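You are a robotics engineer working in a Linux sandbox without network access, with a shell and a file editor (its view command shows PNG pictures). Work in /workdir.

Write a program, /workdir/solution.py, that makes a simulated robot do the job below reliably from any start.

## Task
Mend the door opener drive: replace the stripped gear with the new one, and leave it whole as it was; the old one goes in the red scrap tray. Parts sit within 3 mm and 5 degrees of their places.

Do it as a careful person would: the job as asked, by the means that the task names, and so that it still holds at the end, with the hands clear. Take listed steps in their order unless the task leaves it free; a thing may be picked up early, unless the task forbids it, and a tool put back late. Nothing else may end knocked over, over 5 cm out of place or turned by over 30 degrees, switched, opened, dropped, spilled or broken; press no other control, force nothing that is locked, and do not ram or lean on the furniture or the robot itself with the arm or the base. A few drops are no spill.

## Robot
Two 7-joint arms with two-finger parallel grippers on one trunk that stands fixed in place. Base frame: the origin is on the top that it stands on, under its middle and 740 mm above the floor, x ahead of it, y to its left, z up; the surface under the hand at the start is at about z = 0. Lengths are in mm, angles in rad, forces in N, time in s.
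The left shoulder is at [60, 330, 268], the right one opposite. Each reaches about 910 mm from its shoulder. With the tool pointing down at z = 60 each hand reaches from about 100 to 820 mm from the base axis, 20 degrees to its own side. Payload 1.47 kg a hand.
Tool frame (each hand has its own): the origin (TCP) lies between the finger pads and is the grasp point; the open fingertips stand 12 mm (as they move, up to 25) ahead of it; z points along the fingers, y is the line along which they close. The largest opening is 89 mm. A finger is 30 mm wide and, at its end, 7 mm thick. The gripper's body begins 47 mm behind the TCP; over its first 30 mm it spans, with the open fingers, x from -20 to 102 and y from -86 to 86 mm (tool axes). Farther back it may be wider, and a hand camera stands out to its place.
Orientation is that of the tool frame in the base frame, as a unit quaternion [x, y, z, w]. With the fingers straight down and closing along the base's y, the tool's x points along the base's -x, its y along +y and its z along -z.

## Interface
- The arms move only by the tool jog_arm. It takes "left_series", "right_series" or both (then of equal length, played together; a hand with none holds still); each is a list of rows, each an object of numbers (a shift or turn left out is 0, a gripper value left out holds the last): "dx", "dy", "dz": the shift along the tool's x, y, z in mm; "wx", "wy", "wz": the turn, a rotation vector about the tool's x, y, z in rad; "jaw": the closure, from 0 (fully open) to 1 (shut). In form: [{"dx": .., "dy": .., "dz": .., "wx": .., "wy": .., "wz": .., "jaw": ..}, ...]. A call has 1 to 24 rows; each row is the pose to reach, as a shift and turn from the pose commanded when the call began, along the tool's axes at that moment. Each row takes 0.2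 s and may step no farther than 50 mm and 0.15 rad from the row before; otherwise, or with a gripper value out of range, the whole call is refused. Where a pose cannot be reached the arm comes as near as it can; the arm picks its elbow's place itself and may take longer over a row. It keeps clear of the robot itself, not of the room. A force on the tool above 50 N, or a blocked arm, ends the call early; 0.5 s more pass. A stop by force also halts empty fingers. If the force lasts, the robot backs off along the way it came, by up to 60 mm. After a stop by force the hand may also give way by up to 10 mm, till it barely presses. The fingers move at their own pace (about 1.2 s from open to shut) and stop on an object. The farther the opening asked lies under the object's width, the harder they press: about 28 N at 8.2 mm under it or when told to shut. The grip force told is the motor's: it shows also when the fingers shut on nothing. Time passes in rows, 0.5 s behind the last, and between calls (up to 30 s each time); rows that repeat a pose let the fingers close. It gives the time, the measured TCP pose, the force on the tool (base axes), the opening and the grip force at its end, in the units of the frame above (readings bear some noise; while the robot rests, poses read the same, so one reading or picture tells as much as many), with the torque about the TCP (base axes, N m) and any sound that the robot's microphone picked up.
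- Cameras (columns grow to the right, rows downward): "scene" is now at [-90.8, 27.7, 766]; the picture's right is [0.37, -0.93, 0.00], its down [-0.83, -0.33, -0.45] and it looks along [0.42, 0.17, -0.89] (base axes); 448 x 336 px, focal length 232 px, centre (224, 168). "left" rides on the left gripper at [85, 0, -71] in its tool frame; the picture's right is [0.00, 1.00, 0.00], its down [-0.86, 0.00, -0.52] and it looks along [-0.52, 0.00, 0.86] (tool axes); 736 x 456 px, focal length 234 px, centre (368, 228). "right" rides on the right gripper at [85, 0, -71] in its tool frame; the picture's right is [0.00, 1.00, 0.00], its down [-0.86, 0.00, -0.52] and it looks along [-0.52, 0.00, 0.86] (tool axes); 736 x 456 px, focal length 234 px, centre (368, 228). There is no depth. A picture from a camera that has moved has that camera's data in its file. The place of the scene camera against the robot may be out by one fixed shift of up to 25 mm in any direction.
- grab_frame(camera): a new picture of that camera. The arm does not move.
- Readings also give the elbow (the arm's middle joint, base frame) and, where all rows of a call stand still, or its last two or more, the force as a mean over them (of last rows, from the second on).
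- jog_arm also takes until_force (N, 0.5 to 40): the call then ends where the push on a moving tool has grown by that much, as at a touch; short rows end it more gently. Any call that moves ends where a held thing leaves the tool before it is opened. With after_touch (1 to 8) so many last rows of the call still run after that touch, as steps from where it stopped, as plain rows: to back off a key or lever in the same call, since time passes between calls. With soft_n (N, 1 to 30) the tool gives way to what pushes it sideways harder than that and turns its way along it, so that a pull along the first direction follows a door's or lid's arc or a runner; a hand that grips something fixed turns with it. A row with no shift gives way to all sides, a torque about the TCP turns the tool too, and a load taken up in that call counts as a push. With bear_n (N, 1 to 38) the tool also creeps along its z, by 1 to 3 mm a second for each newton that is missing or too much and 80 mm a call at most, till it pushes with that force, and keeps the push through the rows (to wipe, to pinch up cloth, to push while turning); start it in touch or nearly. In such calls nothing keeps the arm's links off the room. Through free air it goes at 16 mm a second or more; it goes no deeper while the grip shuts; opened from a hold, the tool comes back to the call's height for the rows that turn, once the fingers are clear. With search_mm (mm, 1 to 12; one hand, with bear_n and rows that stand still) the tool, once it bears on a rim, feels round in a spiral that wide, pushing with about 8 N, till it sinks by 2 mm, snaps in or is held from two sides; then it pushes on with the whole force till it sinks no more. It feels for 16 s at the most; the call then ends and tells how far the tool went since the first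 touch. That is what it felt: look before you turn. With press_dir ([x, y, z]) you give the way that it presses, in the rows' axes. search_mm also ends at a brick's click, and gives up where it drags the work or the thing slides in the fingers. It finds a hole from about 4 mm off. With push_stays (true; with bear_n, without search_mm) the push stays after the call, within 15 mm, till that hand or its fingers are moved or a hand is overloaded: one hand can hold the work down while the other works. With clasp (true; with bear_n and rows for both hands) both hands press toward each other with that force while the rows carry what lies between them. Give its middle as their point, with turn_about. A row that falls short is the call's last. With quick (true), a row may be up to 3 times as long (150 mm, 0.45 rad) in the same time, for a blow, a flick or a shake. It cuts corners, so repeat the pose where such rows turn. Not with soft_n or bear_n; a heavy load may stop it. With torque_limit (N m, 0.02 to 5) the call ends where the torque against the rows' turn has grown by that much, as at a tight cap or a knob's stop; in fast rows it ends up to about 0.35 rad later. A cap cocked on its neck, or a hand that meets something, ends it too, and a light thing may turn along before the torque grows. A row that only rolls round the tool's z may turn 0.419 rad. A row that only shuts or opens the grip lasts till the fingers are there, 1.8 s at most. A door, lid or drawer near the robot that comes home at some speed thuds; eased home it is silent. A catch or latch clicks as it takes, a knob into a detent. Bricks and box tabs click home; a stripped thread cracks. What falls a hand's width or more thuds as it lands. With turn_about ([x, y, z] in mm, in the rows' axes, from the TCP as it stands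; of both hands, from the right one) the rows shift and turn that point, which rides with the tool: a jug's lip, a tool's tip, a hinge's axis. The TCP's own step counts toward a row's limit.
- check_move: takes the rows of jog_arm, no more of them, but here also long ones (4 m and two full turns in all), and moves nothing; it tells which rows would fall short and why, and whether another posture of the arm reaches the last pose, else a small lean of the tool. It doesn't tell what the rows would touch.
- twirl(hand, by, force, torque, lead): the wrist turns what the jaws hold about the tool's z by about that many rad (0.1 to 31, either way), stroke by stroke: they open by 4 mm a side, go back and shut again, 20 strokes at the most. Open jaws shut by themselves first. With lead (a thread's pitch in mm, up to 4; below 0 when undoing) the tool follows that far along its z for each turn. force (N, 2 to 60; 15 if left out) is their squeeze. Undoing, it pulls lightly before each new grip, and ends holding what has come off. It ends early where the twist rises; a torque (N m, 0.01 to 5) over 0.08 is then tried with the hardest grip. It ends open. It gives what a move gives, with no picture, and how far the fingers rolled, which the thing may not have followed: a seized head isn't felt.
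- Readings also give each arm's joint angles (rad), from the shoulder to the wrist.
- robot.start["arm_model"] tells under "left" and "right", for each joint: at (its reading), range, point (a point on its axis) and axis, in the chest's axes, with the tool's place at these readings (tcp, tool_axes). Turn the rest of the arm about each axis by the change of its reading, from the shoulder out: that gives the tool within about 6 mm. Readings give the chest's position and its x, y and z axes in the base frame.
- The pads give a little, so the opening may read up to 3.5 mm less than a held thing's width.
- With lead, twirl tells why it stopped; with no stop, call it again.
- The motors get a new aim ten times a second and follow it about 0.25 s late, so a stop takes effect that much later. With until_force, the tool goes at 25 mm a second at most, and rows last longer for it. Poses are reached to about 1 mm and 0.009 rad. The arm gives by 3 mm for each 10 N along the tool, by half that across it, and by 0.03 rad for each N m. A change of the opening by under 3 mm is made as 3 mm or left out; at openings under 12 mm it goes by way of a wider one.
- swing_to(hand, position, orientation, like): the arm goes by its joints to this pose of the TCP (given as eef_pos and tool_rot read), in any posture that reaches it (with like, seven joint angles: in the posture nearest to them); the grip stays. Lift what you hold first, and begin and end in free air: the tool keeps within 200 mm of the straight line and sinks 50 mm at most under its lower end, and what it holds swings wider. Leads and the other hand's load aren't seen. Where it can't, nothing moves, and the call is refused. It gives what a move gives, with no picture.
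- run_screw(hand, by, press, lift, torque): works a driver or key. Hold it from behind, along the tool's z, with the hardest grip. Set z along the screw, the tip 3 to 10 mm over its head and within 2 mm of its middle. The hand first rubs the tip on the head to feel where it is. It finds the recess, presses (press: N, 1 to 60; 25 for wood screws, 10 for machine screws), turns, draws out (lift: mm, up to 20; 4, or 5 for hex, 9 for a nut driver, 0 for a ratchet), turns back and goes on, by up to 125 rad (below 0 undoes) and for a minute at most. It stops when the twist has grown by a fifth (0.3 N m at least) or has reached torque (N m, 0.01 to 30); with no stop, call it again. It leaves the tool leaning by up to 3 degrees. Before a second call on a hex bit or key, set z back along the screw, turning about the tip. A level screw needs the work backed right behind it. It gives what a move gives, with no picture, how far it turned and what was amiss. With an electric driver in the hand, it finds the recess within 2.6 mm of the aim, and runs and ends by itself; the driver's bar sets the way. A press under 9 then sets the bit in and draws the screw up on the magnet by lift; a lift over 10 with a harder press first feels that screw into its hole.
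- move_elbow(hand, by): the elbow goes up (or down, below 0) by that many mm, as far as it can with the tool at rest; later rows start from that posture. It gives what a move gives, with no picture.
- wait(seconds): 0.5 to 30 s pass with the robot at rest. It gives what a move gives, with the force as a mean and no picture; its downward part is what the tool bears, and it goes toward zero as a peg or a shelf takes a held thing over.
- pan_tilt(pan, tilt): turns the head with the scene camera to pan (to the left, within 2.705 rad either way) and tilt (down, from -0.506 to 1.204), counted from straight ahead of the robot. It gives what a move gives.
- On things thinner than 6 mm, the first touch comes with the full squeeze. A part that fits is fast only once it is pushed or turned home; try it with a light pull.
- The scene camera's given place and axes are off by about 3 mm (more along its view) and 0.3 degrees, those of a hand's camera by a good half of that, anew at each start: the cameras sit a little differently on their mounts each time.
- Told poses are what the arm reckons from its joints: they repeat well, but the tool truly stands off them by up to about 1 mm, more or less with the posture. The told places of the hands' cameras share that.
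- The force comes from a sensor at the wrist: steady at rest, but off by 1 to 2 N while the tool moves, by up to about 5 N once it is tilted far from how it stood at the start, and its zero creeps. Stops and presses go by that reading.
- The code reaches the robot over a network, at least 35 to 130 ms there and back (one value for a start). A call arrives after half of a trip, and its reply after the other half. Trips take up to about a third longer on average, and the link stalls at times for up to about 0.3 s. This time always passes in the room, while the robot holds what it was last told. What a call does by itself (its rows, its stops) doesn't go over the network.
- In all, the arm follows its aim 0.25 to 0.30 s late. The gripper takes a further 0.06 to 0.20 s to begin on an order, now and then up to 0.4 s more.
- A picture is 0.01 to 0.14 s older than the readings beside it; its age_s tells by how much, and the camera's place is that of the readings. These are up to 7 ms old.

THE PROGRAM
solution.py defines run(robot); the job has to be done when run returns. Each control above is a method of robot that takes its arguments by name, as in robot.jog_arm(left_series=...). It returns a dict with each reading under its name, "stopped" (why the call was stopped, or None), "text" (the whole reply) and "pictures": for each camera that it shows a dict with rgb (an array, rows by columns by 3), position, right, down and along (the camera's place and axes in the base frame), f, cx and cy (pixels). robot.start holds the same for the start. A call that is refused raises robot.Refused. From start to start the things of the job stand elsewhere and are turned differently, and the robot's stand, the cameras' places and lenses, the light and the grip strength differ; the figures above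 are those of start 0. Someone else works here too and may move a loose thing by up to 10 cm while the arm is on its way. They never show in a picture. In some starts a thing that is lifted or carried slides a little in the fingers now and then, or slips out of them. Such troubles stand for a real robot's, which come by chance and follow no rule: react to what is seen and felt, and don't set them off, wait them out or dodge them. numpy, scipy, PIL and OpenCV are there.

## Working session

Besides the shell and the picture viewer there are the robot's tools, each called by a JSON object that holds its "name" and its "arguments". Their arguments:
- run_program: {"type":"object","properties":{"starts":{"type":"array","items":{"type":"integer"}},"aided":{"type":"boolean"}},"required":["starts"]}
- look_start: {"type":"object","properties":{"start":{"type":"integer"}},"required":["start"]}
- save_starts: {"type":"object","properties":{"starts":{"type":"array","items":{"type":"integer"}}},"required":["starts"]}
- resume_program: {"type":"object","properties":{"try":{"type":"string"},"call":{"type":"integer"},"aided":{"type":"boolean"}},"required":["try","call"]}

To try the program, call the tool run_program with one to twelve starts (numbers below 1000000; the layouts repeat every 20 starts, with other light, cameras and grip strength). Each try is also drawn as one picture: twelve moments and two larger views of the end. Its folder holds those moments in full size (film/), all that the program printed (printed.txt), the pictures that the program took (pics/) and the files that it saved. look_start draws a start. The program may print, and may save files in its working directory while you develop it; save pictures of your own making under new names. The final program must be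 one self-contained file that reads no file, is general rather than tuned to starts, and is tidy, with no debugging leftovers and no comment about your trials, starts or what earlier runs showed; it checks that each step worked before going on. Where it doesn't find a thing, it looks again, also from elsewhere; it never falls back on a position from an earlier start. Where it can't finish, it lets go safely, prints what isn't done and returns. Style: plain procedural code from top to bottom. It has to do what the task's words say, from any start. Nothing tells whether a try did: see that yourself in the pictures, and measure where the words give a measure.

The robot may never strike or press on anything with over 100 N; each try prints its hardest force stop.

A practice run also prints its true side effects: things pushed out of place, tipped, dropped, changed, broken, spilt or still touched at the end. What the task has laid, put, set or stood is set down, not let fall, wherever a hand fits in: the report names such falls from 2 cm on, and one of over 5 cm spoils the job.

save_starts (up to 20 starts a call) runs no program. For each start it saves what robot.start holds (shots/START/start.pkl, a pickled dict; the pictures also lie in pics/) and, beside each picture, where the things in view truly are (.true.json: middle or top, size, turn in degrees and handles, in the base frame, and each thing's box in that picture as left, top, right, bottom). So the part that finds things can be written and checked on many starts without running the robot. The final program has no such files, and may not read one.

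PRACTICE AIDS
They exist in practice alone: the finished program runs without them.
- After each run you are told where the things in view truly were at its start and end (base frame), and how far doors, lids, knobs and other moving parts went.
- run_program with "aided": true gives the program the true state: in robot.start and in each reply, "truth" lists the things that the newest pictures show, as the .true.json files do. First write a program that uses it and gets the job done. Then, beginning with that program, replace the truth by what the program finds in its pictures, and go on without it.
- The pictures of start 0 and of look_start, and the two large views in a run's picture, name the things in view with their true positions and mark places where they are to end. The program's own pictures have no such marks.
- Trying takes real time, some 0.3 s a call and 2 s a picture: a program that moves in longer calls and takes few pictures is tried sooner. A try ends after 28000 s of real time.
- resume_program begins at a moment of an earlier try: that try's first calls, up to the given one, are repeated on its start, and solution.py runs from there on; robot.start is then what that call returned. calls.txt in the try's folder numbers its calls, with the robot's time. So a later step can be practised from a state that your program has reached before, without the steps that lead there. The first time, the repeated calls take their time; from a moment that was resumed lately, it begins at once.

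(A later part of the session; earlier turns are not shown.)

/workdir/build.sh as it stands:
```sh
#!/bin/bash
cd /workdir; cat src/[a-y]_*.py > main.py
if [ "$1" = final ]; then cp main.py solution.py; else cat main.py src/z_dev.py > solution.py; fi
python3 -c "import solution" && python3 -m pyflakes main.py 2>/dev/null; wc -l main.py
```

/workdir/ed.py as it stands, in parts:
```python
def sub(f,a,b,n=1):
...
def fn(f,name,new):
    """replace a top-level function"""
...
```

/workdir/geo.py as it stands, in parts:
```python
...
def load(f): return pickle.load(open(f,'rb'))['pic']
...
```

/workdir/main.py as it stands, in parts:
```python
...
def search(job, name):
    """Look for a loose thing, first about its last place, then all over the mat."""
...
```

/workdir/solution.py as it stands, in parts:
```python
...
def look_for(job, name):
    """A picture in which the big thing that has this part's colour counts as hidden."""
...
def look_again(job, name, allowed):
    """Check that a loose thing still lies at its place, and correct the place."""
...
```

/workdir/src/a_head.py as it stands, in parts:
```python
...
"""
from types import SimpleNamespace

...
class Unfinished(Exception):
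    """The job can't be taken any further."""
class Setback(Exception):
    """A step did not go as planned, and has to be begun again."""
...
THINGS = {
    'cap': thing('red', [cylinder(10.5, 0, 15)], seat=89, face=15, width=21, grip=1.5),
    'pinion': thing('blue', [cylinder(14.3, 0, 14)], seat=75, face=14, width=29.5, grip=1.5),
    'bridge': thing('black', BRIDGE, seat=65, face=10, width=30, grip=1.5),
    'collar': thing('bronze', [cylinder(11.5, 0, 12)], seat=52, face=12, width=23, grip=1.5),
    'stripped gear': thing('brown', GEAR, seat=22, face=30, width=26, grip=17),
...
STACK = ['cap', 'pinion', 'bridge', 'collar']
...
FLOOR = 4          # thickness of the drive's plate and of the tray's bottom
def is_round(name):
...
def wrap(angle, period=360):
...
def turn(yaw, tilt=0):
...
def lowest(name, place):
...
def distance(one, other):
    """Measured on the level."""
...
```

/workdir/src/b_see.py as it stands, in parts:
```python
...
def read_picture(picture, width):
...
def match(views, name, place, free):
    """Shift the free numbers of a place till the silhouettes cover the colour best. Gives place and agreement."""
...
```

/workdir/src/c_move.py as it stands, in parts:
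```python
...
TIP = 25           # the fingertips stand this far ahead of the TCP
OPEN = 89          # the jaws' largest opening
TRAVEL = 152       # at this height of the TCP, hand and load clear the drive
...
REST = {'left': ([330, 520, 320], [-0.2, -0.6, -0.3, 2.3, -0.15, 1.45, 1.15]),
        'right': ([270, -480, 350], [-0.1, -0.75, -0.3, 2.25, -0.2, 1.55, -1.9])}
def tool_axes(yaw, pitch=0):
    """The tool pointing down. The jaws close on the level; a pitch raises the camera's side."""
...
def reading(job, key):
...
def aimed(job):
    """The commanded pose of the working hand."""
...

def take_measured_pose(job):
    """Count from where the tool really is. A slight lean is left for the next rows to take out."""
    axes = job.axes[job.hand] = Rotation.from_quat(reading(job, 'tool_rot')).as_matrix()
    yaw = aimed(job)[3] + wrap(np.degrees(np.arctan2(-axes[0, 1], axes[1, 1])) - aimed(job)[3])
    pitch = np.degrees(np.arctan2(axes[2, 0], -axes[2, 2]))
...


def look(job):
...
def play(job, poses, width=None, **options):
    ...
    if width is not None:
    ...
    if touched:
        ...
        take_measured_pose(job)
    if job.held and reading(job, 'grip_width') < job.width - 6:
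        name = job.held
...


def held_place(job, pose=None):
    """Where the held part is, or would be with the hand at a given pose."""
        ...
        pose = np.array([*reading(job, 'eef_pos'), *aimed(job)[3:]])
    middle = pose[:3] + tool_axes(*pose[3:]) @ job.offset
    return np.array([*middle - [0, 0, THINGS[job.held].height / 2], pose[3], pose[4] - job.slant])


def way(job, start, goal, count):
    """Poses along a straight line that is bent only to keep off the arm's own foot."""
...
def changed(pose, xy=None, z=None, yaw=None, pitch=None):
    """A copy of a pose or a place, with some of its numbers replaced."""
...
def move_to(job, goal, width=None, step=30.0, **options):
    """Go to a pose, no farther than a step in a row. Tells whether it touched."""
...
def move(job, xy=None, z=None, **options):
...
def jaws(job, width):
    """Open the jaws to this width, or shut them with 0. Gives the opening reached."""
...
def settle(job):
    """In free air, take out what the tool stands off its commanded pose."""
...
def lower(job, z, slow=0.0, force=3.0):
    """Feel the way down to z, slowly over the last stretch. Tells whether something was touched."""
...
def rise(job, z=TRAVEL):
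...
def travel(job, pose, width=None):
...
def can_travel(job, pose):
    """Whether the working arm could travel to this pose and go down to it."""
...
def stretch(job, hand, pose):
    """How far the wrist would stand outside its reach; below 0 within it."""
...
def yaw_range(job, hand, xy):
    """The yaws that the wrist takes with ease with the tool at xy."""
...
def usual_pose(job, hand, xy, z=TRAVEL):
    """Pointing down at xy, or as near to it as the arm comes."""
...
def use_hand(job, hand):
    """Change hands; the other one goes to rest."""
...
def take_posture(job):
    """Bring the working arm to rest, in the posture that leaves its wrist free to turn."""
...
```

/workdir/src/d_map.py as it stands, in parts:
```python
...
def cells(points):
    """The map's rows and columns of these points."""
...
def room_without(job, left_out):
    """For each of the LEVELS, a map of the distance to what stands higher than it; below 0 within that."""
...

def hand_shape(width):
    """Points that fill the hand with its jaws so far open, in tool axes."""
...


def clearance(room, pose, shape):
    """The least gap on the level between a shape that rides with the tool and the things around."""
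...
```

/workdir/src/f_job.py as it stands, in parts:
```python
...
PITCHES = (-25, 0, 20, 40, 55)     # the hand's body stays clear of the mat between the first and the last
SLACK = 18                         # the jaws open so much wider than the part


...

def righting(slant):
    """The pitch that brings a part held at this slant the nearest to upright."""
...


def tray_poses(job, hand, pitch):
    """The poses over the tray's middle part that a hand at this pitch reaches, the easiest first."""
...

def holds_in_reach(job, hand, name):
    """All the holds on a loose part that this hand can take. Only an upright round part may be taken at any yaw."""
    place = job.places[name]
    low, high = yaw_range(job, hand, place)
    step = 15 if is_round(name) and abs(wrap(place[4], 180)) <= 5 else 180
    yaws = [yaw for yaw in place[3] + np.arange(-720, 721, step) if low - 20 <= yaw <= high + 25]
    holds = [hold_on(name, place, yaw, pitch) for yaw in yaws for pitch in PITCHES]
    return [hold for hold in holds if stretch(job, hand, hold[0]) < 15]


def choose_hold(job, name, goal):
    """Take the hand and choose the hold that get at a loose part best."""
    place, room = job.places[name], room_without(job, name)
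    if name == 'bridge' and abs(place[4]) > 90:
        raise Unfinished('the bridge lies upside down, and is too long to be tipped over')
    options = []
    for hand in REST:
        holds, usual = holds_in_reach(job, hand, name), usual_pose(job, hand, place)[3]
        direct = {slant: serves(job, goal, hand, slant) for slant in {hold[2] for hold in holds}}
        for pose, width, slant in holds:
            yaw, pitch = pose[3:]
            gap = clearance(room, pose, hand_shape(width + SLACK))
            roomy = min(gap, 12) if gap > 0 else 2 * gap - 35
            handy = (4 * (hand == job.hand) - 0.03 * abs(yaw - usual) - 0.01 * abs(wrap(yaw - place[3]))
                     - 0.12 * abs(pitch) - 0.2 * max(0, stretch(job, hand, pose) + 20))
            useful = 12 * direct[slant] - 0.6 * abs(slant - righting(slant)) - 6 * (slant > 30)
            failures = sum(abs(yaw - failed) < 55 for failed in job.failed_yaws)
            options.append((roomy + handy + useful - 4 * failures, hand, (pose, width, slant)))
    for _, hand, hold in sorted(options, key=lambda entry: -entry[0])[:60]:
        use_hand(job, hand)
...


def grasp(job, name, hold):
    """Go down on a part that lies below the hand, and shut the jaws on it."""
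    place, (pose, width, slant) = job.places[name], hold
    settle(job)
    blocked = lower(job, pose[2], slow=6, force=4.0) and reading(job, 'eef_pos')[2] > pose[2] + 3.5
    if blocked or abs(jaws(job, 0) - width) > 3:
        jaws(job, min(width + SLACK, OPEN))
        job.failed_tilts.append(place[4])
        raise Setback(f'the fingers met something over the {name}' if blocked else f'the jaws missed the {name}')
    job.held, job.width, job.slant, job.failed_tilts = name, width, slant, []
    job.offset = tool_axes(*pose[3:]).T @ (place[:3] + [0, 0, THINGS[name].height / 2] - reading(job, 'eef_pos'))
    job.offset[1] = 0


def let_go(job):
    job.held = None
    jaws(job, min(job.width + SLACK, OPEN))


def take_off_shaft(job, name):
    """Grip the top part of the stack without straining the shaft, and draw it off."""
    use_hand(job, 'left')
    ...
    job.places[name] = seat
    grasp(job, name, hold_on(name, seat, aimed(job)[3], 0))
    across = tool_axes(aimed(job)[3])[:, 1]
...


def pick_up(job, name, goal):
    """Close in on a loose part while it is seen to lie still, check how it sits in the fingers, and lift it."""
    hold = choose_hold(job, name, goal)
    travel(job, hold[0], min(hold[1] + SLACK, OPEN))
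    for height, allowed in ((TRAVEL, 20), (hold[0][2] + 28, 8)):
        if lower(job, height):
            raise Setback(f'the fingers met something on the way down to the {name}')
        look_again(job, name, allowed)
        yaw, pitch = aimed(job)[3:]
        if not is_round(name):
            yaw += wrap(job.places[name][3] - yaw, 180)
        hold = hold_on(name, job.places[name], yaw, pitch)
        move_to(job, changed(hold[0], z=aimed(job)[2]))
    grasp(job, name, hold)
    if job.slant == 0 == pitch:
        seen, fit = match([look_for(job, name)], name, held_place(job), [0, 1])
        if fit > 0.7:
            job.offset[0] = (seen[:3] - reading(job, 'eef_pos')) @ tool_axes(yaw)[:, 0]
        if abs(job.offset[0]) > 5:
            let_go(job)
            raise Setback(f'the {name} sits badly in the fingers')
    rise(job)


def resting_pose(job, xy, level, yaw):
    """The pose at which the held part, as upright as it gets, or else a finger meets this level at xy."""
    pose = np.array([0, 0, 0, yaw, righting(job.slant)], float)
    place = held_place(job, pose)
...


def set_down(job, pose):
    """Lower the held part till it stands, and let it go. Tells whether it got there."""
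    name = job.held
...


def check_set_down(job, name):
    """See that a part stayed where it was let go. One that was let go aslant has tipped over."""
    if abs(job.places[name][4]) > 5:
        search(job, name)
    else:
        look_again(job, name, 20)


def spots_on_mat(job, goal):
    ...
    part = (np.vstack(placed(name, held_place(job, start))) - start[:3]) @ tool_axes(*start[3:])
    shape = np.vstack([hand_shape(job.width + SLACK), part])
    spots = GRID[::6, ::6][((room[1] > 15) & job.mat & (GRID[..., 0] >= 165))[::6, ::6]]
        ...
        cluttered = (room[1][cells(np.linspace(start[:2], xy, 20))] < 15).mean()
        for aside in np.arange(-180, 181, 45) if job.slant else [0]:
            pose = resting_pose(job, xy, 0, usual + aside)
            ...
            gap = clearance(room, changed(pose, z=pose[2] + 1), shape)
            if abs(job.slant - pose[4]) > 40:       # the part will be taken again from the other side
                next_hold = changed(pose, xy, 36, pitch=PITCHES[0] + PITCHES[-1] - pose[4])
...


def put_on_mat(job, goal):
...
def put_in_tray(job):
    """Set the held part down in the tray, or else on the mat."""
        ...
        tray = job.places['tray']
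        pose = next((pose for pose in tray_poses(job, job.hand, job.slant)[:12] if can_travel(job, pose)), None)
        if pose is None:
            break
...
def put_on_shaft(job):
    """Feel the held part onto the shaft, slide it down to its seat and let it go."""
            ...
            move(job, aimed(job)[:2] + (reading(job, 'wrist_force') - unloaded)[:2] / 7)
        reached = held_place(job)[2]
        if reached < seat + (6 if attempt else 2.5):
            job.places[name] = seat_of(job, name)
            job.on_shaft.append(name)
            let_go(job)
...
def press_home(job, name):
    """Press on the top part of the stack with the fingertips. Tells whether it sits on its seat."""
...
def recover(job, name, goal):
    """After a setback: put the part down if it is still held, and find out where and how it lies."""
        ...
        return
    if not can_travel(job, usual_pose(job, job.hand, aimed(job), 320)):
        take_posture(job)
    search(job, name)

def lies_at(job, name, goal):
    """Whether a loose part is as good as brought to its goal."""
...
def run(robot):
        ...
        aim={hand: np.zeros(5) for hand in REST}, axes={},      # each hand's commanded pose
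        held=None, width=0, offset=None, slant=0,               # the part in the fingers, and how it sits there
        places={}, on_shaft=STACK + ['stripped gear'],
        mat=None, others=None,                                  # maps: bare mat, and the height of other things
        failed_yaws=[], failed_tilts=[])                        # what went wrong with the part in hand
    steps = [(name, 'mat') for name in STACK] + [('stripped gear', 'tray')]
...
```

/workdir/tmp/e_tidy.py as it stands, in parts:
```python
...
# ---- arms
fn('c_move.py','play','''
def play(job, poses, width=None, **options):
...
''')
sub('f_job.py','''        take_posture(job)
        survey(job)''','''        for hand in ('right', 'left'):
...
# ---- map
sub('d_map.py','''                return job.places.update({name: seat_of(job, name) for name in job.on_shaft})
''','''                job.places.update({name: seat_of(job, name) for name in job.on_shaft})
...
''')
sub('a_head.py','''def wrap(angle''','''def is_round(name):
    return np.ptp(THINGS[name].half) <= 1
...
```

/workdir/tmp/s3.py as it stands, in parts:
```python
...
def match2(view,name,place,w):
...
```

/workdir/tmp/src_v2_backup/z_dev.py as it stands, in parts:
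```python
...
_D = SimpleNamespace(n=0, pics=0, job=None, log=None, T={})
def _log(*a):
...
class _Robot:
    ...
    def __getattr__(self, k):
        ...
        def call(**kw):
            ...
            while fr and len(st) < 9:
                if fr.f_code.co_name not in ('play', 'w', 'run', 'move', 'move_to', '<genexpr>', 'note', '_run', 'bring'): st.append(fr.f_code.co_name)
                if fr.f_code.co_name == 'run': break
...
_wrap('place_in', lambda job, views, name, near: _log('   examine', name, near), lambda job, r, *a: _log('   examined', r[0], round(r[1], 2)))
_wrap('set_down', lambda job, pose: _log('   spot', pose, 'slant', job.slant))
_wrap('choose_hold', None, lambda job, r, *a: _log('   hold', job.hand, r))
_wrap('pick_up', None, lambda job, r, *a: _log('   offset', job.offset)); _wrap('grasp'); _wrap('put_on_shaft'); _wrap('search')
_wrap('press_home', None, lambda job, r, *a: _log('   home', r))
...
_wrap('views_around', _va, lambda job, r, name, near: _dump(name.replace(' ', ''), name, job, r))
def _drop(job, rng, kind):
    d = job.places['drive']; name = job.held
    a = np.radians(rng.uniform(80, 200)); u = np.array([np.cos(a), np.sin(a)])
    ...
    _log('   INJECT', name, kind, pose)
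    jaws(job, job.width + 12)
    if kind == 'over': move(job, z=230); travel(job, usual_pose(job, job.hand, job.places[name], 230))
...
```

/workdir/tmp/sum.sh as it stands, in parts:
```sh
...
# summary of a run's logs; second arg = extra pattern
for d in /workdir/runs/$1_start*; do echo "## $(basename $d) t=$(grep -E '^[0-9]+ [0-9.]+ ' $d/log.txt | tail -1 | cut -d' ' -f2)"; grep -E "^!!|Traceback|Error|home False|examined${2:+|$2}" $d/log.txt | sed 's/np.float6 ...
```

```bash
cd /workdir; cat > tmp/s4.py <<'E'
exec(open('tmp/s3.py').read().split("E=collections")[0])
np.set_printoptions(precision=1,suppress=True)
# kinematic reference: where the part was let go
out=collections.defaultdict(list)
for f in sorted(glob.glob('runs/025_*/log.txt')):
    L=open(f).read().split('\n'); d=f[:-7]; ref={}; bad=set()
    def P(l): return np.array(re.search(r' [lr] \[(.*?)\]',l).group(1).split(),float)
    for l in L:
        if l.startswith('=='): name=' '.join(l.split()[1:-1]); goal=l.split()[-1]
        if l.startswith('!!'): bad.add(name)
        if l.startswith('   drive'): drive=np.array(re.search(r'\[(.*?)\]',l).group(1).split(),float)
        if 'jaws<grasp<take_off' in l: off=drive[1]-P(l)[1]
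        if 'let_go<set_down' in l and goal=='mat': ref[name]=(P(l),off)
        m=re.match(r'(\d+) PIC look_for<pick_up',l)
        if not m or name not in ref or name in bad: continue
        p=pickle.load(open(d+'v%03d.pkl'%int(m.group(1)),'rb')); ax=R.from_quat(p['last']['left_tool_rot']).as_matrix()
        v=M.read_picture(p['pic'],p['last']['left_grip_width']); yaw=np.degrees(np.arctan2(-ax[0,1],ax[1,1]))
        pl=np.array([*(ref[name][0]+ax[:,0]*ref[name][1])[:2],0,yaw,0.])
        out[name].append([(match2(v,name,pl,w)-pl)[:3]@ax[:,0] for w in (0,0.7)])
for k in out: print(k); print(np.array(out[k]).T)
E
python3 tmp/s4.py
```

```text
collar
[[-3.6 -1.3 -1.9 -2.4 -1.  -2.1 -2.7 -2.3 -3.2 -1.9 -5.7 -3.4 -2.4]
 [-3.3 -1.1 -1.7 -2.3 -0.8 -1.4 -2.5 -1.6 -2.8 -1.7 -4.7 -1.8 -0.9]]
bridge
[[ 1.3 -2.1  0.1 -0.8 -0.2 -2.2  1.4 -2.2 -2.1]
 [ 1.6 -1.6  0.1 -0.8  0.3 -1.5  1.5 -2.2 -1.1]]
pinion
[[-0.9 -1.  -1.5 -0.9 -0.4 -0.8 -0.8 -1.  -0.1 -0.4 -0.1]
 [-0.6 -0.4 -1.3 -0.3 -0.1 -0.6 -0.1 -0.8  0.3  0.4  0.3]]
cap
[[ 0.   0.2 -0.7  0.5  0.8 -0.2  0.8 -0.4  0.4  2.3  0.8]
 [ 0.1  0.5 -0.4  1.1  1.  -0.2  1.1 -0.3  0.9  2.8  1.3]]
```

```bash
cd /workdir; cat > tmp/e_hold.py <<'E'
import sys; sys.path.insert(0,'/workdir')
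from ed import sub, fn
sub('a_head.py','from types import SimpleNamespace','from functools import lru_cache\nfrom types import SimpleNamespace')
sub('d_map.py','def hand_shape(width):','@lru_cache\ndef hand_shape(width):')
sub('c_move.py',"job.width - 6","job.hold.width - 6")
sub('c_move.py','''    middle = pose[:3] + tool_axes(*pose[3:]) @ job.offset
    return np.array([*middle - [0, 0, THINGS[job.held].height / 2], pose[3], pose[4] - job.slant])
''','''    foot = pose[:3] + tool_axes(*pose[3:]) @ job.offset - [0, 0, THINGS[job.held].height / 2]
    return np.array([*foot, pose[3] + job.hold.twist, pose[4] - job.hold.slant])
''')
sub('c_move.py','''    take_measured_pose(job)
    at = aimed(job)
''','''    take_measured_pose(job)
    rise(job)
    at = aimed(job)
''')
sub('f_job.py','''SLACK = 18                         # the jaws open so much wider than the part
''','''SLACK = 18                         # the jaws open so much wider than the part; where room is short, half of it
''')
fn('f_job.py','hold_on','''
def on_its_side(name, place):
    return THINGS[name].height <= 15 and abs(wrap(place[4], 180)) > 45


def hold_on(name, place, yaw, pitch=0, shift=0, slack=SLACK):
    """A way to hold a part, with the fingers shifted along it if need be.

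    width: the jaws' opening on the part; twist: its yaw against the hand's; slant: the hand's pitch
    against it; righting: the pitch that brings it the nearest to upright.
    """
    item = THINGS[name]
    twist = 90 if on_its_side(name, place) and abs(wrap(yaw - place[3], 180)) > 45 else 0
    tilt = place[4] if abs(wrap(yaw + twist - place[3])) < 90 else -place[4]
    middle, axis = place[:3] + [0, 0, item.height / 2], turn(yaw, tilt)[:, 2]
    if item.height <= 15:       # a small part is taken low down, however it lies
        width, slope = item.height if twist else item.width, 0
        point = np.array([*place[:2], lowest(name, place) + item.grip])
    elif abs(tilt) < 60:
        width, slope, point = item.width, tilt, middle + axis * (item.grip - item.height / 2)
    else:                       # a gear that lies upside down is taken by its rim
        width, slope, point = 2 * item.half[1] + 3, 0, middle + axis * (12 - item.height / 2)
    sine = np.sin(np.radians(pitch - slope))
    tip = point + turn(yaw, slope) @ [shift - 13 * sine, 0, 15 * abs(sine)]
    slant = wrap(pitch - tilt, 180 if name in ('collar', 'pinion') else 360)
    return SimpleNamespace(pose=np.array([*tip - TIP * tool_axes(yaw, pitch)[:, 2], yaw, pitch]),
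                           width=width, opening=min(width + slack, OPEN), slack=slack, shift=shift, twist=twist,
                           slant=slant, righting=0 if twist else np.clip(slant, PITCHES[0], PITCHES[-1]))
''')
fn('f_job.py','righting','')
fn('f_job.py','serves','''
def serves(job, goal, hand, hold):
    """Whether a part held in this way can go straight to its goal."""
    if hold.shift or hold.twist:
        return False
    if goal == 'tray':
        return abs(hold.slant) < 26 and bool(tray_poses(job, hand, hold.slant))
    return hand == 'left' and hold.slant == 0
''')
fn('f_job.py','holds_in_reach','''
def holds_in_reach(job, hand, name):
    """All the holds on a loose part that this hand can take."""
    place = job.places[name]
    low, high = yaw_range(job, hand, place)
    if is_round(name) and abs(wrap(place[4], 180)) <= 5:
        step = 15
    else:
        step = 90 if on_its_side(name, place) else 180
    yaws = [yaw for yaw in place[3] + np.arange(-720, 721, step) if low - 20 <= yaw <= high + 25]
    shifts = (-9, 9) if is_round(name) else (-50, -28, 28, 50)
    ways = [(pitch, 0) for pitch in PITCHES] + [(0, shift) for shift in shifts]
    holds = [hold_on(name, place, yaw, pitch, shift, slack)
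             for yaw in yaws for pitch, shift in ways for slack in (SLACK, SLACK / 2)]
    return [hold for hold in holds if stretch(job, hand, hold.pose) < 15 and not (hold.twist and hold.pose[4])]


def merit(job, name, hand, hold, room):
    """How well a hold keeps off other things, suits the arm, rights the part and differs from what has failed."""
    place, pose = job.places[name], hold.pose
    gap = clearance(room, pose, hand_shape(hold.opening))
    roomy = (min(gap, 12) if gap > 0 else 2 * gap - 70) - 0.6 * (SLACK - hold.slack)
    handy = (4 * (hand == job.hand) - 0.03 * abs(pose[3] - usual_pose(job, hand, place)[3])
             - 0.01 * abs(wrap(pose[3] - place[3])) - 0.12 * abs(pose[4]) - 0.2 * max(0, stretch(job, hand, pose) + 20))
    useful = -0.6 * abs(hold.slant - hold.righting) - 6 * (hold.slant > 30) - np.sqrt(abs(hold.shift))
    failed = sum(4 * (abs(pose[3] - other[3]) < 55) + 12 * (distance(pose, other) + abs(pose - other)[3:].sum() < 7)
                 for other in job.failed_poses)
    return roomy + handy + useful - failed
''')
fn('f_job.py','choose_hold','''
def choose_hold(job, name, goal):
    """Take the hand and choose the hold that get at a loose part best."""
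    if name == 'bridge' and abs(job.places[name][4]) > 90:
        raise Unfinished('the bridge lies upside down, and is too long to be tipped over')
    room, options, direct = room_without(job, name), [], {}
    for hand in REST:
        for hold in holds_in_reach(job, hand, name):
            kind = (hand, hold.slant, hold.shift, hold.twist)
            if kind not in direct:
                direct[kind] = serves(job, goal, hand, hold)
            options.append((merit(job, name, hand, hold, room) + 12 * direct[kind], hand, hold))
    for _, hand, hold in sorted(options, key=lambda entry: -entry[0])[:120]:
        use_hand(job, hand)
        if can_travel(job, hold.pose):
            return hold
    raise Unfinished(f'the {name} lies where no hand can get at it')
''')
fn('f_job.py','grasp','''
def grasp(job, name, hold):
    """Go down on a part that lies below the hand, and shut the jaws on it, and on nothing else."""
    place, pose = job.places[name], hold.pose
    settle(job)
    blocked = lower(job, pose[2], slow=6, force=4.0) and reading(job, 'eef_pos')[2] > pose[2] + 3.5
    if blocked or not -3 < jaws(job, 0) - hold.width < 1.5:
        jaws(job, hold.opening)
        job.failed_tilts.append(place[4])
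        raise Setback(f'the fingers met something over the {name}' if blocked else f'the jaws missed the {name}')
    job.held, job.hold, job.failed_tilts = name, hold, []
    job.offset = tool_axes(*pose[3:]).T @ (place[:3] + [0, 0, THINGS[name].height / 2] - reading(job, 'eef_pos'))
    job.offset[1] = 0


def shows_off_by(job):
    """How far along the tool's x the part in the fingers shows from its place."""
    place = job.places[job.held]
    seen, fit = match([look_for(job, job.held)], job.held, place, [0, 1])
    return (seen - place)[:3] @ tool_axes(aimed(job)[3])[:, 0] if fit > 0.7 else 0.0
''')
sub('f_job.py',"jaws(job, min(job.width + SLACK, OPEN))","jaws(job, min(job.hold.width + SLACK, OPEN))")
sub('f_job.py',"hold_on(name, seat, aimed(job)[3], 0)","hold_on(name, seat, aimed(job)[3])")
fn('f_job.py','pick_up','''
def pick_up(job, name, goal):
    """Close in on a loose part while it is seen to lie still, check how it sits in the fingers, and lift it."""
    hold = choose_hold(job, name, goal)
    travel(job, hold.pose, hold.opening)
    for height, allowed in ((TRAVEL, 20), (hold.pose[2] + 28, 8)):
        if lower(job, height):
            raise Setback(f'the fingers met something on the way down to the {name}')
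        look_again(job, name, allowed)
        yaw, pitch = aimed(job)[3:]
        if not is_round(name):
            yaw += wrap(job.places[name][3] - yaw, 180)
        hold = hold_on(name, job.places[name], yaw, pitch, hold.shift, hold.slack)
        move_to(job, changed(hold.pose, z=aimed(job)[2]))
    grasp(job, name, hold)
    if hold.slant == pitch == hold.shift == 0:
        job.offset[0] += shows_off_by(job) - job.misread.get(name, 0)
        if abs(job.offset[0]) > 8:
            job.misread.pop(name, None)
            let_go(job)
            raise Setback(f'the {name} sits badly in the fingers')
    rise(job)
''')
sub('f_job.py',"righting(job.slant)","job.hold.righting")
fn('f_job.py','set_down','''
def set_down(job, pose, level):
    """Lower the held part till it stands, and let it go. Tells whether it got there."""
    travel(job, pose)
    if not lower(job, pose[2] - 6, slow=16) or reading(job, 'eef_pos')[2] > pose[2] + 10:
        rise(job)
        return False
    job.places[job.held] = changed(held_place(job), z=level)
    if job.hold.slant == job.hold.shift == 0:       # its place is known by feel, so this shows the camera's error
        job.misread[job.held] = shows_off_by(job)
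    let_go(job)
    rise(job)
    return True
''')
fn('f_job.py','check_set_down','''
def check_set_down(job, name):
    """See that a part stayed where it was let go. One that was held aslant may have tipped either way."""
    if job.hold.slant:
        search(job, name)
    else:
        look_again(job, name, 20)
''')
sub('f_job.py',"hand_shape(job.width + SLACK)","hand_shape(job.hold.width + SLACK)")
sub('f_job.py',"if job.slant else [0]","if job.hold.slant else [0]")
sub('f_job.py',"if abs(job.slant - pose[4]) > 40:       # the part","if abs(job.hold.slant - pose[4]) > 40:      # the part")
sub('f_job.py',"set_down(job, pose):\n                check_set_down","set_down(job, pose, 0):\n                check_set_down")
sub('f_job.py',"set_down(job, pose):\n                tray_stayed","set_down(job, pose, FLOOR):\n                tray_stayed")
sub('f_job.py','''        pose = next((pose for pose in tray_poses(job, job.hand, job.slant)[:12] if can_travel(job, pose)), None)
''','''        pose = next((pose for pose in tray_poses(job, job.hand, job.hold.slant)[:12] if can_travel(job, pose)), None)
''')
sub('f_job.py','''        reached = held_place(job)[2]
        if reached <''','''        reached = held_place(job)[2]
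        if distance(reading(job, 'eef_pos'), pose) > THINGS[name].half[1] - 2.5:
            raise Setback(f'the {name} went down beside the shaft')
        if reached <''')
sub('f_job.py','''    if not can_travel(job, usual_pose(job, job.hand, aimed(job), 320)):
        take_posture(job)
''','')
fn('f_job.py','bring','''
def next_move(job, name, goal):
    """Take a part one move nearer to its goal. Tells whether it was there already."""
    if name in job.on_shaft:
        if goal == 'shaft' and press_home(job, name):
            return True
        take_off_shaft(job, name)
    elif lies_at(job, name, goal):
        return True
    else:
        pick_up(job, name, goal)
    if goal == 'mat' or not serves(job, goal, job.hand, job.hold):
        put_on_mat(job, goal)
    elif goal == 'shaft':
        put_on_shaft(job)
    else:
        put_in_tray(job)
    return False


def bring(job, name, goal):
    """Take a part from wherever it is to the 'mat', the 'tray' or the 'shaft'."""
    trouble, dead_ends, job.failed_poses, job.failed_tilts = None, 0, [], []
    for _ in range(24):
        try:
            if isinstance(trouble, Unfinished):     # from another posture there may be a way after all
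                take_posture(job)
            if trouble:
                recover(job, name, goal)
            trouble = None
            if next_move(job, name, goal):
                return
        except (Setback, Unfinished) as reason:
            dead_ends += isinstance(reason, Unfinished)
            if dead_ends > 2:
                raise
            print(reason)
            trouble = reason
            job.failed_poses.append(aimed(job))
    raise Unfinished(f'the {name} could not be brought to the {goal}')
''')
sub('f_job.py','''        held=None, width=0, offset=None, slant=0,               # the part in the fingers, and how it sits there
''','''        held=None, hold=None, offset=None,                      # the part in the fingers, and how it sits there
        misread={},                                             # the camera's error on each part in the fingers
''')
sub('f_job.py',"failed_yaws=[], failed_tilts=[])                        #","failed_poses=[], failed_tilts=[])                       #")
# dev wrapper
sub('z_dev.py',"lambda job, pose: _log('   spot', pose, 'slant', job.slant)","lambda job, pose, level: _log('   spot', pose, 'slant', job.hold.slant)")
sub('z_dev.py',"_log('   hold', job.hand, r)","_log('   hold', job.hand, r.pose, 'w', r.width, 'slack', r.slack, 'shift', r.shift, 'twist', r.twist, 'slant', round(r.slant))")
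sub('z_dev.py',"job.width + 12","job.hold.width + 12")
sub('z_dev.py',"_log('   offset', job.offset)","_log('   offset', job.offset, 'misread', round(job.misread.get(job.held, 0), 1))")
sub('z_dev.py',"'_run', 'bring'","'_run', 'bring', 'next_move'")
E
python3 tmp/e_hold.py && ./build.sh; grep -n "job.slant\|job.width\|failed_yaws\|righting(" solution.py; awk 'length>118 {print FILENAME":"FNR": "length}' src/[a-f]_*.py | tr '\n' ' '
```

```text
1204 main.py
src/f_job.py:83: 120 
```

```bash
cd /workdir; cat > tmp/e_dev.py <<'E'
import sys; sys.path.insert(0,'/workdir')
from ed import sub, fn
sub('f_job.py','''    handy = (4 * (hand == job.hand) - 0.03 * abs(pose[3] - usual_pose(job, hand, place)[3])
             - 0.01 * abs(wrap(pose[3] - place[3])) - 0.12 * abs(pose[4]) - 0.2 * max(0, stretch(job, hand, pose) + 20))
''','''    turned = 0.03 * abs(pose[3] - usual_pose(job, hand, place)[3]) + 0.01 * abs(wrap(pose[3] - place[3]))
    handy = 4 * (hand == job.hand) - turned - 0.12 * abs(pose[4]) - 0.2 * max(0, stretch(job, hand, pose) + 20)
''')
sub('z_dev.py','''def _drop(job, rng, kind):
''','''def _crowd(job, rng, kind):
    """lay the part (upright or on its side) next to the tray or another part, by pushing it there"""
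    name = job.held; room = room_without(job, name); lie = kind.startswith('side')
    others = ['tray'] if 'tray' in kind else [n for n in STACK if n != name and n not in job.on_shaft]
    for _ in range(3000):
        o = others[rng.integers(len(others))]; p = job.places[o]; k = rng.integers(4)
        n = turn(p[3] + 90 * k + (rng.uniform(0, 90) if is_round(o) else 0))[:2, 0]; t = np.array([-n[1], n[0]])
        edge = p[:2] + n * THINGS[o].half[k % 2] + t * rng.uniform(-.5, .5) * THINGS[o].half[1 - k % 2] * (not is_round(o))
        xy = edge + n * 62; a = np.degrees(np.arctan2(n[1], n[0]))
        yaw = a + (90 if name == 'bridge' else rng.choice([0, 90, 90, 45, 135])) + 180 * rng.integers(-3, 2)
        lo, hi = yaw_range(job, job.hand, xy); pose = np.array([0, 0, 0, yaw, 62 * lie], float)
        pl = held_place(job, pose); ax = tool_axes(*pose[3:])
        pose = changed(pose, xy - pl[:2], 2 - min(lowest(name, pl), TIP * ax[2, 2] - 15 * abs(ax[2, 0])))
        py = lo + 20 + (a + 90 - lo - 20) % 180; push = np.array([*xy + n * 40, TIP + 5, py, 0])
        if lo + 30 < yaw < hi and stretch(job, job.hand, pose) < 0 and stretch(job, job.hand, push) < 0 and job.mat[cells(xy)] and xy[0] > 130 and clearance(room, pose, hand_shape(40)) > 8 and clearance(room, push, hand_shape(0)) > 8 and room[1][cells(xy)] > (50 if name == 'bridge' else 35) and can_travel(job, pose): break
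    else: _log('   NO CROWD'); return _drop(job, rng, 'flat')
    travel(job, pose); lower(job, pose[2], slow=8); job.held = None; jaws(job, job.hold.width + 12); rise(job)
    travel(job, changed(push, xy, z=TRAVEL), 0); look(job); x = _D.T.get(_TN[name]); c = np.array(x['centre'][:2]) if x else xy
    push[:2] = c + n * 32; travel(job, push, 0); lower(job, push[2])
    r = THINGS[name].half[1]; gap = rng.uniform(0, 5)
    move(job, c + n * ((edge - c) @ n + 2 * r + 7 + gap - (6 if lie and abs(wrap(yaw - a, 180)) < 20 else 0)), step=2.0, until_force=1.5); move(job, aimed(job)[:2] + 4 * n); rise(job); jaws(job, 50); look(job)
    job.places[name] = np.array([*edge + n * r, 0, yaw, 0]); x = _D.T.get(_TN[name])
    _log('   INJECT', name, kind, o, 'edge', edge, 'normal', round(a), 'axis', round(wrap(yaw - a, 180)), 'true', x and (x['centre'], x['tilt'], round(float((np.array(x['centre'][:2]) - edge) @ n), 1)))
def _drop(job, rng, kind):
    if kind.startswith(('side', 'up')): return _crowd(job, rng, kind)
''')
E
python3 tmp/e_dev.py && ./build.sh; echo "drop:cap:mat:sidetray drop:pinion:mat:sidetray drop:bridge:mat:uppart drop:collar:mat:sidepart only:cap:pinion:bridge:collar" > mode.txt
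```

```text
1204 main.py
```

{"name": "run_program", "arguments": {"starts": [0,2,3,12,16,17], "aided": true}}

```text
start 0: the program ran to its end; ended at 499 s after 360 calls; force stops 0; side effects: none; picture: runs/026_start0/film.png
truly, at the start (base frame, mm): new gear middle [361.0, 436.0, 15.0], turned 72.0 degrees; blue limit pinion middle [380.0, 250.0, 82.0], turned -90.0 degrees; bearing bridge middle [380.0, 250.0, 75.0], turned -90.0 degrees; red shaft cap middle [380.0, 250.0, 97.0], turned -90.0 degrees; stripped gear middle [380.0, 250.0, 37.0], turned -90.0 degrees; scrap tray top [261.0, -35.0, 4.0], turned -121.0 degrees; red scrap tray middle [261.0, -35.0, 13.0], turned -121.0 degrees; leaflet middle [641.0, 255.0, 133.0], turned -93.0 degrees
truly, at the end (base frame, mm): new gear middle [361.0, 436.0, 15.0], turned 72.0 degrees; blue limit pinion middle [380.0, 250.0, 82.0], turned -90.0 degrees; bearing bridge middle [380.0, 250.0, 75.0], turned -90.0 degrees; stripped gear middle [380.0, 250.0, 37.0], turned -90.0 degrees; scrap tray top [256.0, -32.0, 4.0], turned -120.0 degrees
INJECTED drop
@157 the cap could not be found
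@261 the cap could not be found
@359 Stopped: the cap could not be found. Not done: cap to the mat, pinion to the mat, bridge to the mat, collar to the mat, stripped gear to the tray, new gear to the shaft, collar to the shaft, bridge to the shaft, pinion to the shaft, cap to the shaft

start 2: the program ran to its end; ended at 262 s after 211 calls; force stops 0; side effects: none; picture: runs/026_start2/film.png
truly, at the start (base frame, mm): new gear middle [306.0, 555.0, 15.0], turned -43.0 degrees; blue limit pinion middle [280.0, 300.0, 82.0], turned -90.0 degrees; bearing bridge middle [280.0, 300.0, 75.0], turned -90.0 degrees; red shaft cap middle [280.0, 300.0, 97.0], turned -90.0 degrees; stripped gear middle [280.0, 300.0, 37.0], turned -90.0 degrees; scrap tray top [330.0, -58.0, 4.0], turned -124.0 degrees; leaflet middle [511.0, 302.0, 133.0], turned -83.0 degrees; red scrap tray middle [330.0, -58.0, 13.0], turned -124.0 degrees; ear defenders middle [550.0, 850.0, 41.0], turned -70.0 degrees
truly, at the end (base frame, mm): new gear middle [306.0, 555.0, 15.0], turned -43.0 degrees; blue limit pinion middle [280.0, 300.0, 82.0], turned -90.0 degrees; bearing bridge middle [280.0, 300.0, 75.0], turned -90.0 degrees; stripped gear middle [280.0, 300.0, 37.0], turned -90.0 degrees; scrap tray top [325.0, -55.0, 4.0], turned -125.0 degrees; ear defenders middle [550.0, 850.0, 41.0], turned -70.0 degrees
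INJECTED drop
@79 the cap could not be found
@145 the cap could not be found
@210 Stopped: the cap could not be found. Not done: cap to the mat, pinion to the mat, bridge to the mat, collar to the mat, stripped gear to the tray, new gear to the shaft, collar to the shaft, bridge to the shaft, pinion to the shaft, cap to the shaft

start 3: the program ran to its end; ended at 1135 s after 681 calls; force stops 0; side effects: none; picture: runs/026_start3/film.png
truly, at the start (base frame, mm): new gear middle [338.0, 488.0, 15.0], turned -161.0 degrees; blue limit pinion middle [380.0, 300.0, 82.0], turned -90.0 degrees; bearing bridge middle [380.0, 300.0, 75.0], turned -90.0 degrees; red shaft cap middle [380.0, 300.0, 97.0], turned -90.0 degrees; stripped gear middle [380.0, 300.0, 37.0], turned -90.0 degrees; scrap tray top [434.0, -49.0, 4.0], turned -110.0 degrees; leaflet middle [595.0, 318.0, 133.0], turned -91.0 degrees; red scrap tray middle [434.0, -49.0, 13.0], turned -110.0 degrees
truly, at the end (base frame, mm): new gear middle [338.0, 488.0, 15.0], turned -161.0 degrees; blue limit pinion middle [380.0, 300.0, 82.0], turned -98.0 degrees; bearing bridge middle [380.0, 300.0, 75.0], turned -90.0 degrees; red shaft cap middle [380.0, 300.0, 97.0], turned -51.0 degrees; stripped gear middle [380.0, 300.0, 37.0], turned -90.0 degrees; scrap tray top [438.0, -51.0, 4.0], turned -110.0 degrees; leaflet middle [595.0, 318.0, 133.0], turned -91.0 degrees; red scrap tray middle [438.0, -51.0, 13.0], turned -110.0 degrees
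INJECTED drop
INJECTED drop
INJECTED drop
@334 the left arm did not get where it was sent: out of reach
@342 the jaws missed the collar
@356 the collar is no longer where it was
@387 the fingers met something on the way down to the collar
@458 the left arm did not get where it was sent: stopped in row 1 (left hand): the arm was blocked (forearm on something outside); the commanded pose is now the measured one
The drive is mended, and the stripped gear lies in the tray.

start 12: the program ran to its end; ended at 150 s after 140 calls; force stops 0; side effects: none; picture: runs/026_start12/film.png
truly, at the start (base frame, mm): new gear middle [336.0, 473.0, 15.0], turned -109.0 degrees; blue limit pinion middle [330.0, 300.0, 82.0], turned -90.0 degrees; bearing bridge middle [330.0, 300.0, 75.0], turned -90.0 degrees; red shaft cap middle [330.0, 300.0, 97.0], turned -90.0 degrees; stripped gear middle [330.0, 300.0, 37.0], turned -90.0 degrees; scrap tray top [197.0, -7.0, 4.0], turned -53.0 degrees; leaflet middle [614.0, 403.0, 133.0], turned -91.0 degrees; red scrap tray middle [197.0, -7.0, 13.0], turned -53.0 degrees
truly, at the end (base frame, mm): new gear middle [336.0, 473.0, 15.0], turned -109.0 degrees; blue limit pinion middle [330.0, 300.0, 82.0], turned -90.0 degrees; bearing bridge middle [330.0, 300.0, 75.0], turned -90.0 degrees; stripped gear middle [330.0, 300.0, 37.0], turned -90.0 degrees; scrap tray top [191.0, 1.0, 4.0], turned -54.0 degrees
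INJECTED drop
@75 the cap could not be found
@107 the cap could not be found
@139 Stopped: the cap could not be found. Not done: cap to the mat, pinion to the mat, bridge to the mat, collar to the mat, stripped gear to the tray, new gear to the shaft, collar to the shaft, bridge to the shaft, pinion to the shaft, cap to the shaft

start 16: the program ran to its end; ended at 879 s after 546 calls; force stops 0; side effects: none; picture: runs/026_start16/film.png
truly, at the start (base frame, mm): new gear middle [426.0, 309.0, 15.0], turned -20.0 degrees; blue limit pinion middle [380.0, 100.0, 82.0], turned -90.0 degrees; bearing bridge middle [380.0, 100.0, 75.0], turned -90.0 degrees; red shaft cap middle [380.0, 100.0, 97.0], turned -90.0 degrees; stripped gear middle [380.0, 100.0, 37.0], turned -90.0 degrees; scrap tray top [179.0, -88.0, 4.0], turned -122.0 degrees; leaflet middle [648.0, 170.0, 133.0], turned -89.0 degrees; red scrap tray middle [179.0, -88.0, 13.0], turned -122.0 degrees; ear defenders middle [650.0, 650.0, 41.0], turned -70.0 degrees
truly, at the end (base frame, mm): new gear middle [426.0, 309.0, 15.0], turned -20.0 degrees; blue limit pinion middle [380.0, 100.0, 82.0], turned -73.0 degrees; bearing bridge middle [380.0, 100.0, 75.0], turned -90.0 degrees; red shaft cap middle [380.0, 100.0, 97.0], turned 115.0 degrees; stripped gear middle [380.0, 100.0, 37.0], turned -90.0 degrees; scrap tray top [177.0, -87.0, 4.0], turned -122.0 degrees; leaflet middle [648.0, 170.0, 133.0], turned -89.0 degrees; red scrap tray middle [177.0, -87.0, 13.0], turned -122.0 degrees
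INJECTED drop
@221 the pinion slipped out of the fingers
@231 the pinion slipped out of the fingers
INJECTED drop
INJECTED drop
The drive is mended, and the stripped gear lies in the tray.

start 17: the program ran to its end; ended at 642 s after 408 calls; force stops 0; side effects: none; picture: runs/026_start17/film.png
truly, at the start (base frame, mm): new gear middle [415.0, 517.0, 15.0], turned 76.0 degrees; blue limit pinion middle [380.0, 200.0, 82.0], turned -90.0 degrees; bearing bridge middle [380.0, 200.0, 75.0], turned -90.0 degrees; red shaft cap middle [380.0, 200.0, 97.0], turned -90.0 degrees; stripped gear middle [380.0, 200.0, 37.0], turned -90.0 degrees; scrap tray top [220.0, -37.0, 4.0], turned -69.0 degrees; leaflet middle [625.0, 211.0, 133.0], turned -78.0 degrees; red scrap tray middle [220.0, -37.0, 13.0], turned -69.0 degrees; ear defenders middle [650.0, 750.0, 41.0], turned -70.0 degrees
truly, at the end (base frame, mm): new gear middle [415.0, 517.0, 15.0], turned 76.0 degrees; blue limit pinion middle [380.0, 200.0, 82.0], turned -90.0 degrees; bearing bridge middle [380.0, 200.0, 75.0], turned -90.0 degrees; red shaft cap middle [380.0, 200.0, 97.0], turned -1.0 degrees; stripped gear middle [380.0, 200.0, 37.0], turned -90.0 degrees; scrap tray top [220.0, -37.0, 4.0], turned -69.0 degrees; leaflet middle [625.0, 211.0, 133.0], turned -78.0 degrees; red scrap tray middle [220.0, -37.0, 13.0], turned -69.0 degrees
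INJECTED drop
@65 the cap slipped out of the fingers
INJECTED drop
INJECTED drop
INJECTED drop
The drive is mended, and the stripped gear lies in the tray.
```

```bash
cd /workdir; for s in 0 2 12; do echo "# $s"; grep -E "^!!|INJECT |examined|DUMP" runs/026_start$s/log.txt | sed 's/np.float64//g; s/array//g' | tr -s ' ' | cut -c1-130 | head -6; done; for s in 3 16 17; do echo "# $s"; grep -E "^!!|INJECT |hold |NO CR" runs/026_start$s/log.txt | sed 's/np.float64//g; s/array//g' | tr -s ' ' | cut -c1-130 | grep -v "slack 18 shift 0 twist 0 slant 0"; done
```

```text
# 0
 INJECT cap sidetray tray edge [316.7 -61.7] normal -31 axis 0 true ([320.0, -63.0, 8.0], 180, 3.4)
 DUMP cap ([320.0, -63.0, 8.0], [0.0, 15.0], 180, -46.0)
 examined [360. 76.7 12.9 -81.7 120.4] 0.26
 DUMP cap ([320.0, -63.0, 8.0], [0.0, 15.0], 180, -46.0)
 examined [320. -64. 3. -50.7 -90. ] 0.73
 DUMP cap ([320.0, -63.0, 8.0], [0.0, 15.0], 180, -46.0)
# 2
 INJECT cap sidetray tray edge [383.4 -92.2] normal -35 axis 0 true ([382.0, -97.0, 8.0], 180, 1.6)
!! Unfinished the cap could not be found
 DUMP cap ([382.0, -97.0, 8.0], [0.0, 15.0], 180, -20.0)
 examined [382.5 -97.2 3. -55.4 -90. ] 0.64
 DUMP cap ([382.0, -97.0, 8.0], [0.0, 15.0], 180, -20.0)
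 examined [255.6 130.1 7. -34.4 90. ] 0.23
# 12
 INJECT cap sidetray tray edge [235.4 -75.5] normal -53 axis 0 true None
!! Unfinished the cap could not be found
!! Unfinished the cap could not be found
!! Unfinished the cap could not be found
# 3
 INJECT cap sidetray tray edge [ 409.3 -125.5] normal -110 axis -45 true None
69 114.0 travel<use_hand<choose_hold l [325.9 247.3 257.7] F [-0.2 0.4 -0.5] w 88.9 
70 117.5 travel<use_hand<choose_hold l [329.1 520.3 320.3] F [0.1 0.5 0. ] w 88.9 
 hold right [ 360.6 -209.3 28.1 -94.6 55. ] w 21 slack 18 shift 0 twist 0 slant -125
 hold left [268. -73.9 28.1 -93.4 55. ] w 21 slack 18 shift 0 twist 0 slant -35
 INJECT pinion sidetray tray edge [376.2 -29.5] normal 160 axis -45 true ([354.0, -28.0, 14.0], 90, 21.5)
 hold left [ 345.9 -22.3 28.1 -221.8 55. ] w 29.5 slack 18 shift 0 twist 0 slant -35
 INJECT bridge uppart cap edge [240.8 -24.4] normal 84 axis -90 true ([242.0, -5.0, 10.0], 0, 19.5)
!! Setback the left arm did not get where it was sent: out of reach
!! Setback the jaws missed the collar
!! Setback the collar is no longer where it was
 hold left [ 422.7 316.7 34.1 -175.8 20. ] w 23 slack 18 shift 0 twist 0 slant -70
!! Setback the fingers met something on the way down to the collar
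 hold left [ 255.4 -96.4 28.1 -347. 55. ] w 23 slack 18 shift 0 twist 0 slant -35
!! Setback the left arm did not get where it was sent: stopped in row 1 (left hand): the arm was blocked (forearm on something out
 hold left [ 236.4 -101.8 28.1 -161.4 55. ] w 23 slack 18 shift 0 twist 0 slant -35
 hold left [ 290.4 -11.3 26.5 -186.5 0. ] w 30 slack 18 shift -50 twist 0 slant 0
# 16
 INJECT cap sidetray tray edge [ 228.6 -117.2] normal -32 axis 0 true ([234.0, -128.0, 8.0], 180, 10.3)
 hold left [ 241.8 -131.6 26.5 -211.8 0. ] w 21 slack 9.0 shift -9 twist 0 slant -180
 hold left [ 257.1 -158.6 28.1 -212.2 55. ] w 21 slack 18 shift 0 twist 0 slant -125
 hold left [ 262.5 -173.9 28.1 -188.6 55. ] w 21 slack 18 shift 0 twist 0 slant -35
!! Setback the pinion slipped out of the fingers
 NO CROWD
!! Setback the pinion slipped out of the fingers
 INJECT bridge uppart cap edge [ 279.3 -177.4] normal -79 axis -90 true ([281.0, -195.0, 10.0], 0, 17.6)
 INJECT collar sidepart pinion edge [356.3 260. ] normal 115 axis -45 true ([350.0, 276.0, 11.0], 90, 17.1)
 hold left [ 346. 286.5 28.1 -244.1 55. ] w 23 slack 18 shift 0 twist 0 slant -35
 hold left [ 331.6 -183. 26.5 -167.5 0. ] w 30 slack 18 shift -50 twist 0 slant 0
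# 17
 NO CROWD
 INJECT cap flat [450. -65. 152. -90. 0.]
 hold left [ 415.5 -79.2 28.1 -150. 55. ] w 21 slack 18 shift 0 twist 0 slant -125
!! Setback the cap slipped out of the fingers
 NO CROWD
 INJECT pinion flat [330. 580. 152. -90. 0.]
 INJECT bridge uppart pinion edge [317.8 580.8] normal 180 axis -90 true ([297.0, 582.0, 10.0], 0, 20.8)
 INJECT collar sidepart cap edge [ 397.1 -145.6] normal 19 axis -45 true ([406.0, -135.0, 11.0], 90, 11.8)
 hold left [ 395.2 -140.2 28.1 -162.8 55. ] w 23 slack 18 shift 0 twist 0 slant -35
 hold left [298.2 530.1 26.5 -91. 0. ] w 30 slack 18 shift 50 twist 0 slant 0
```

```bash
cd /workdir; grep -E "examined" runs/026_start0/log.txt | tr -s ' ' | head -8; a=$(grep "PIC look_for<search" runs/026_start12/log.txt | head -3 | cut -d' ' -f1 | xargs printf "runs/026_start12/v%03d.png "); b=$(grep "PIC look_for<search" runs/026_start2/log.txt | head -3 | cut -d' ' -f1 | xargs printf "runs/026_start2/v%03d.png "); python3 mont.py $a $b -c 3 --crop 170,60,570,360
```

```text
 examined [360. 76.7 12.9 -81.7 120.4] 0.26
 examined [320. -64. 3. -50.7 -90. ] 0.73
 examined [320. -63.2 3. 103. 90. ] 0.45
 examined [319.7 -63.9 3. -55.5 -90. ] 0.74
 examined [319.9 -63.3 3. 101.6 90. ] 0.37
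 examined [319.6 -63.8 3. -56.1 -90. ] 0.72
 examined [319.6 -62.8 3. 96.4 90. ] 0.35
 examined [ 319.7 -63.4 3. -235.2 90. ] 0.72
```

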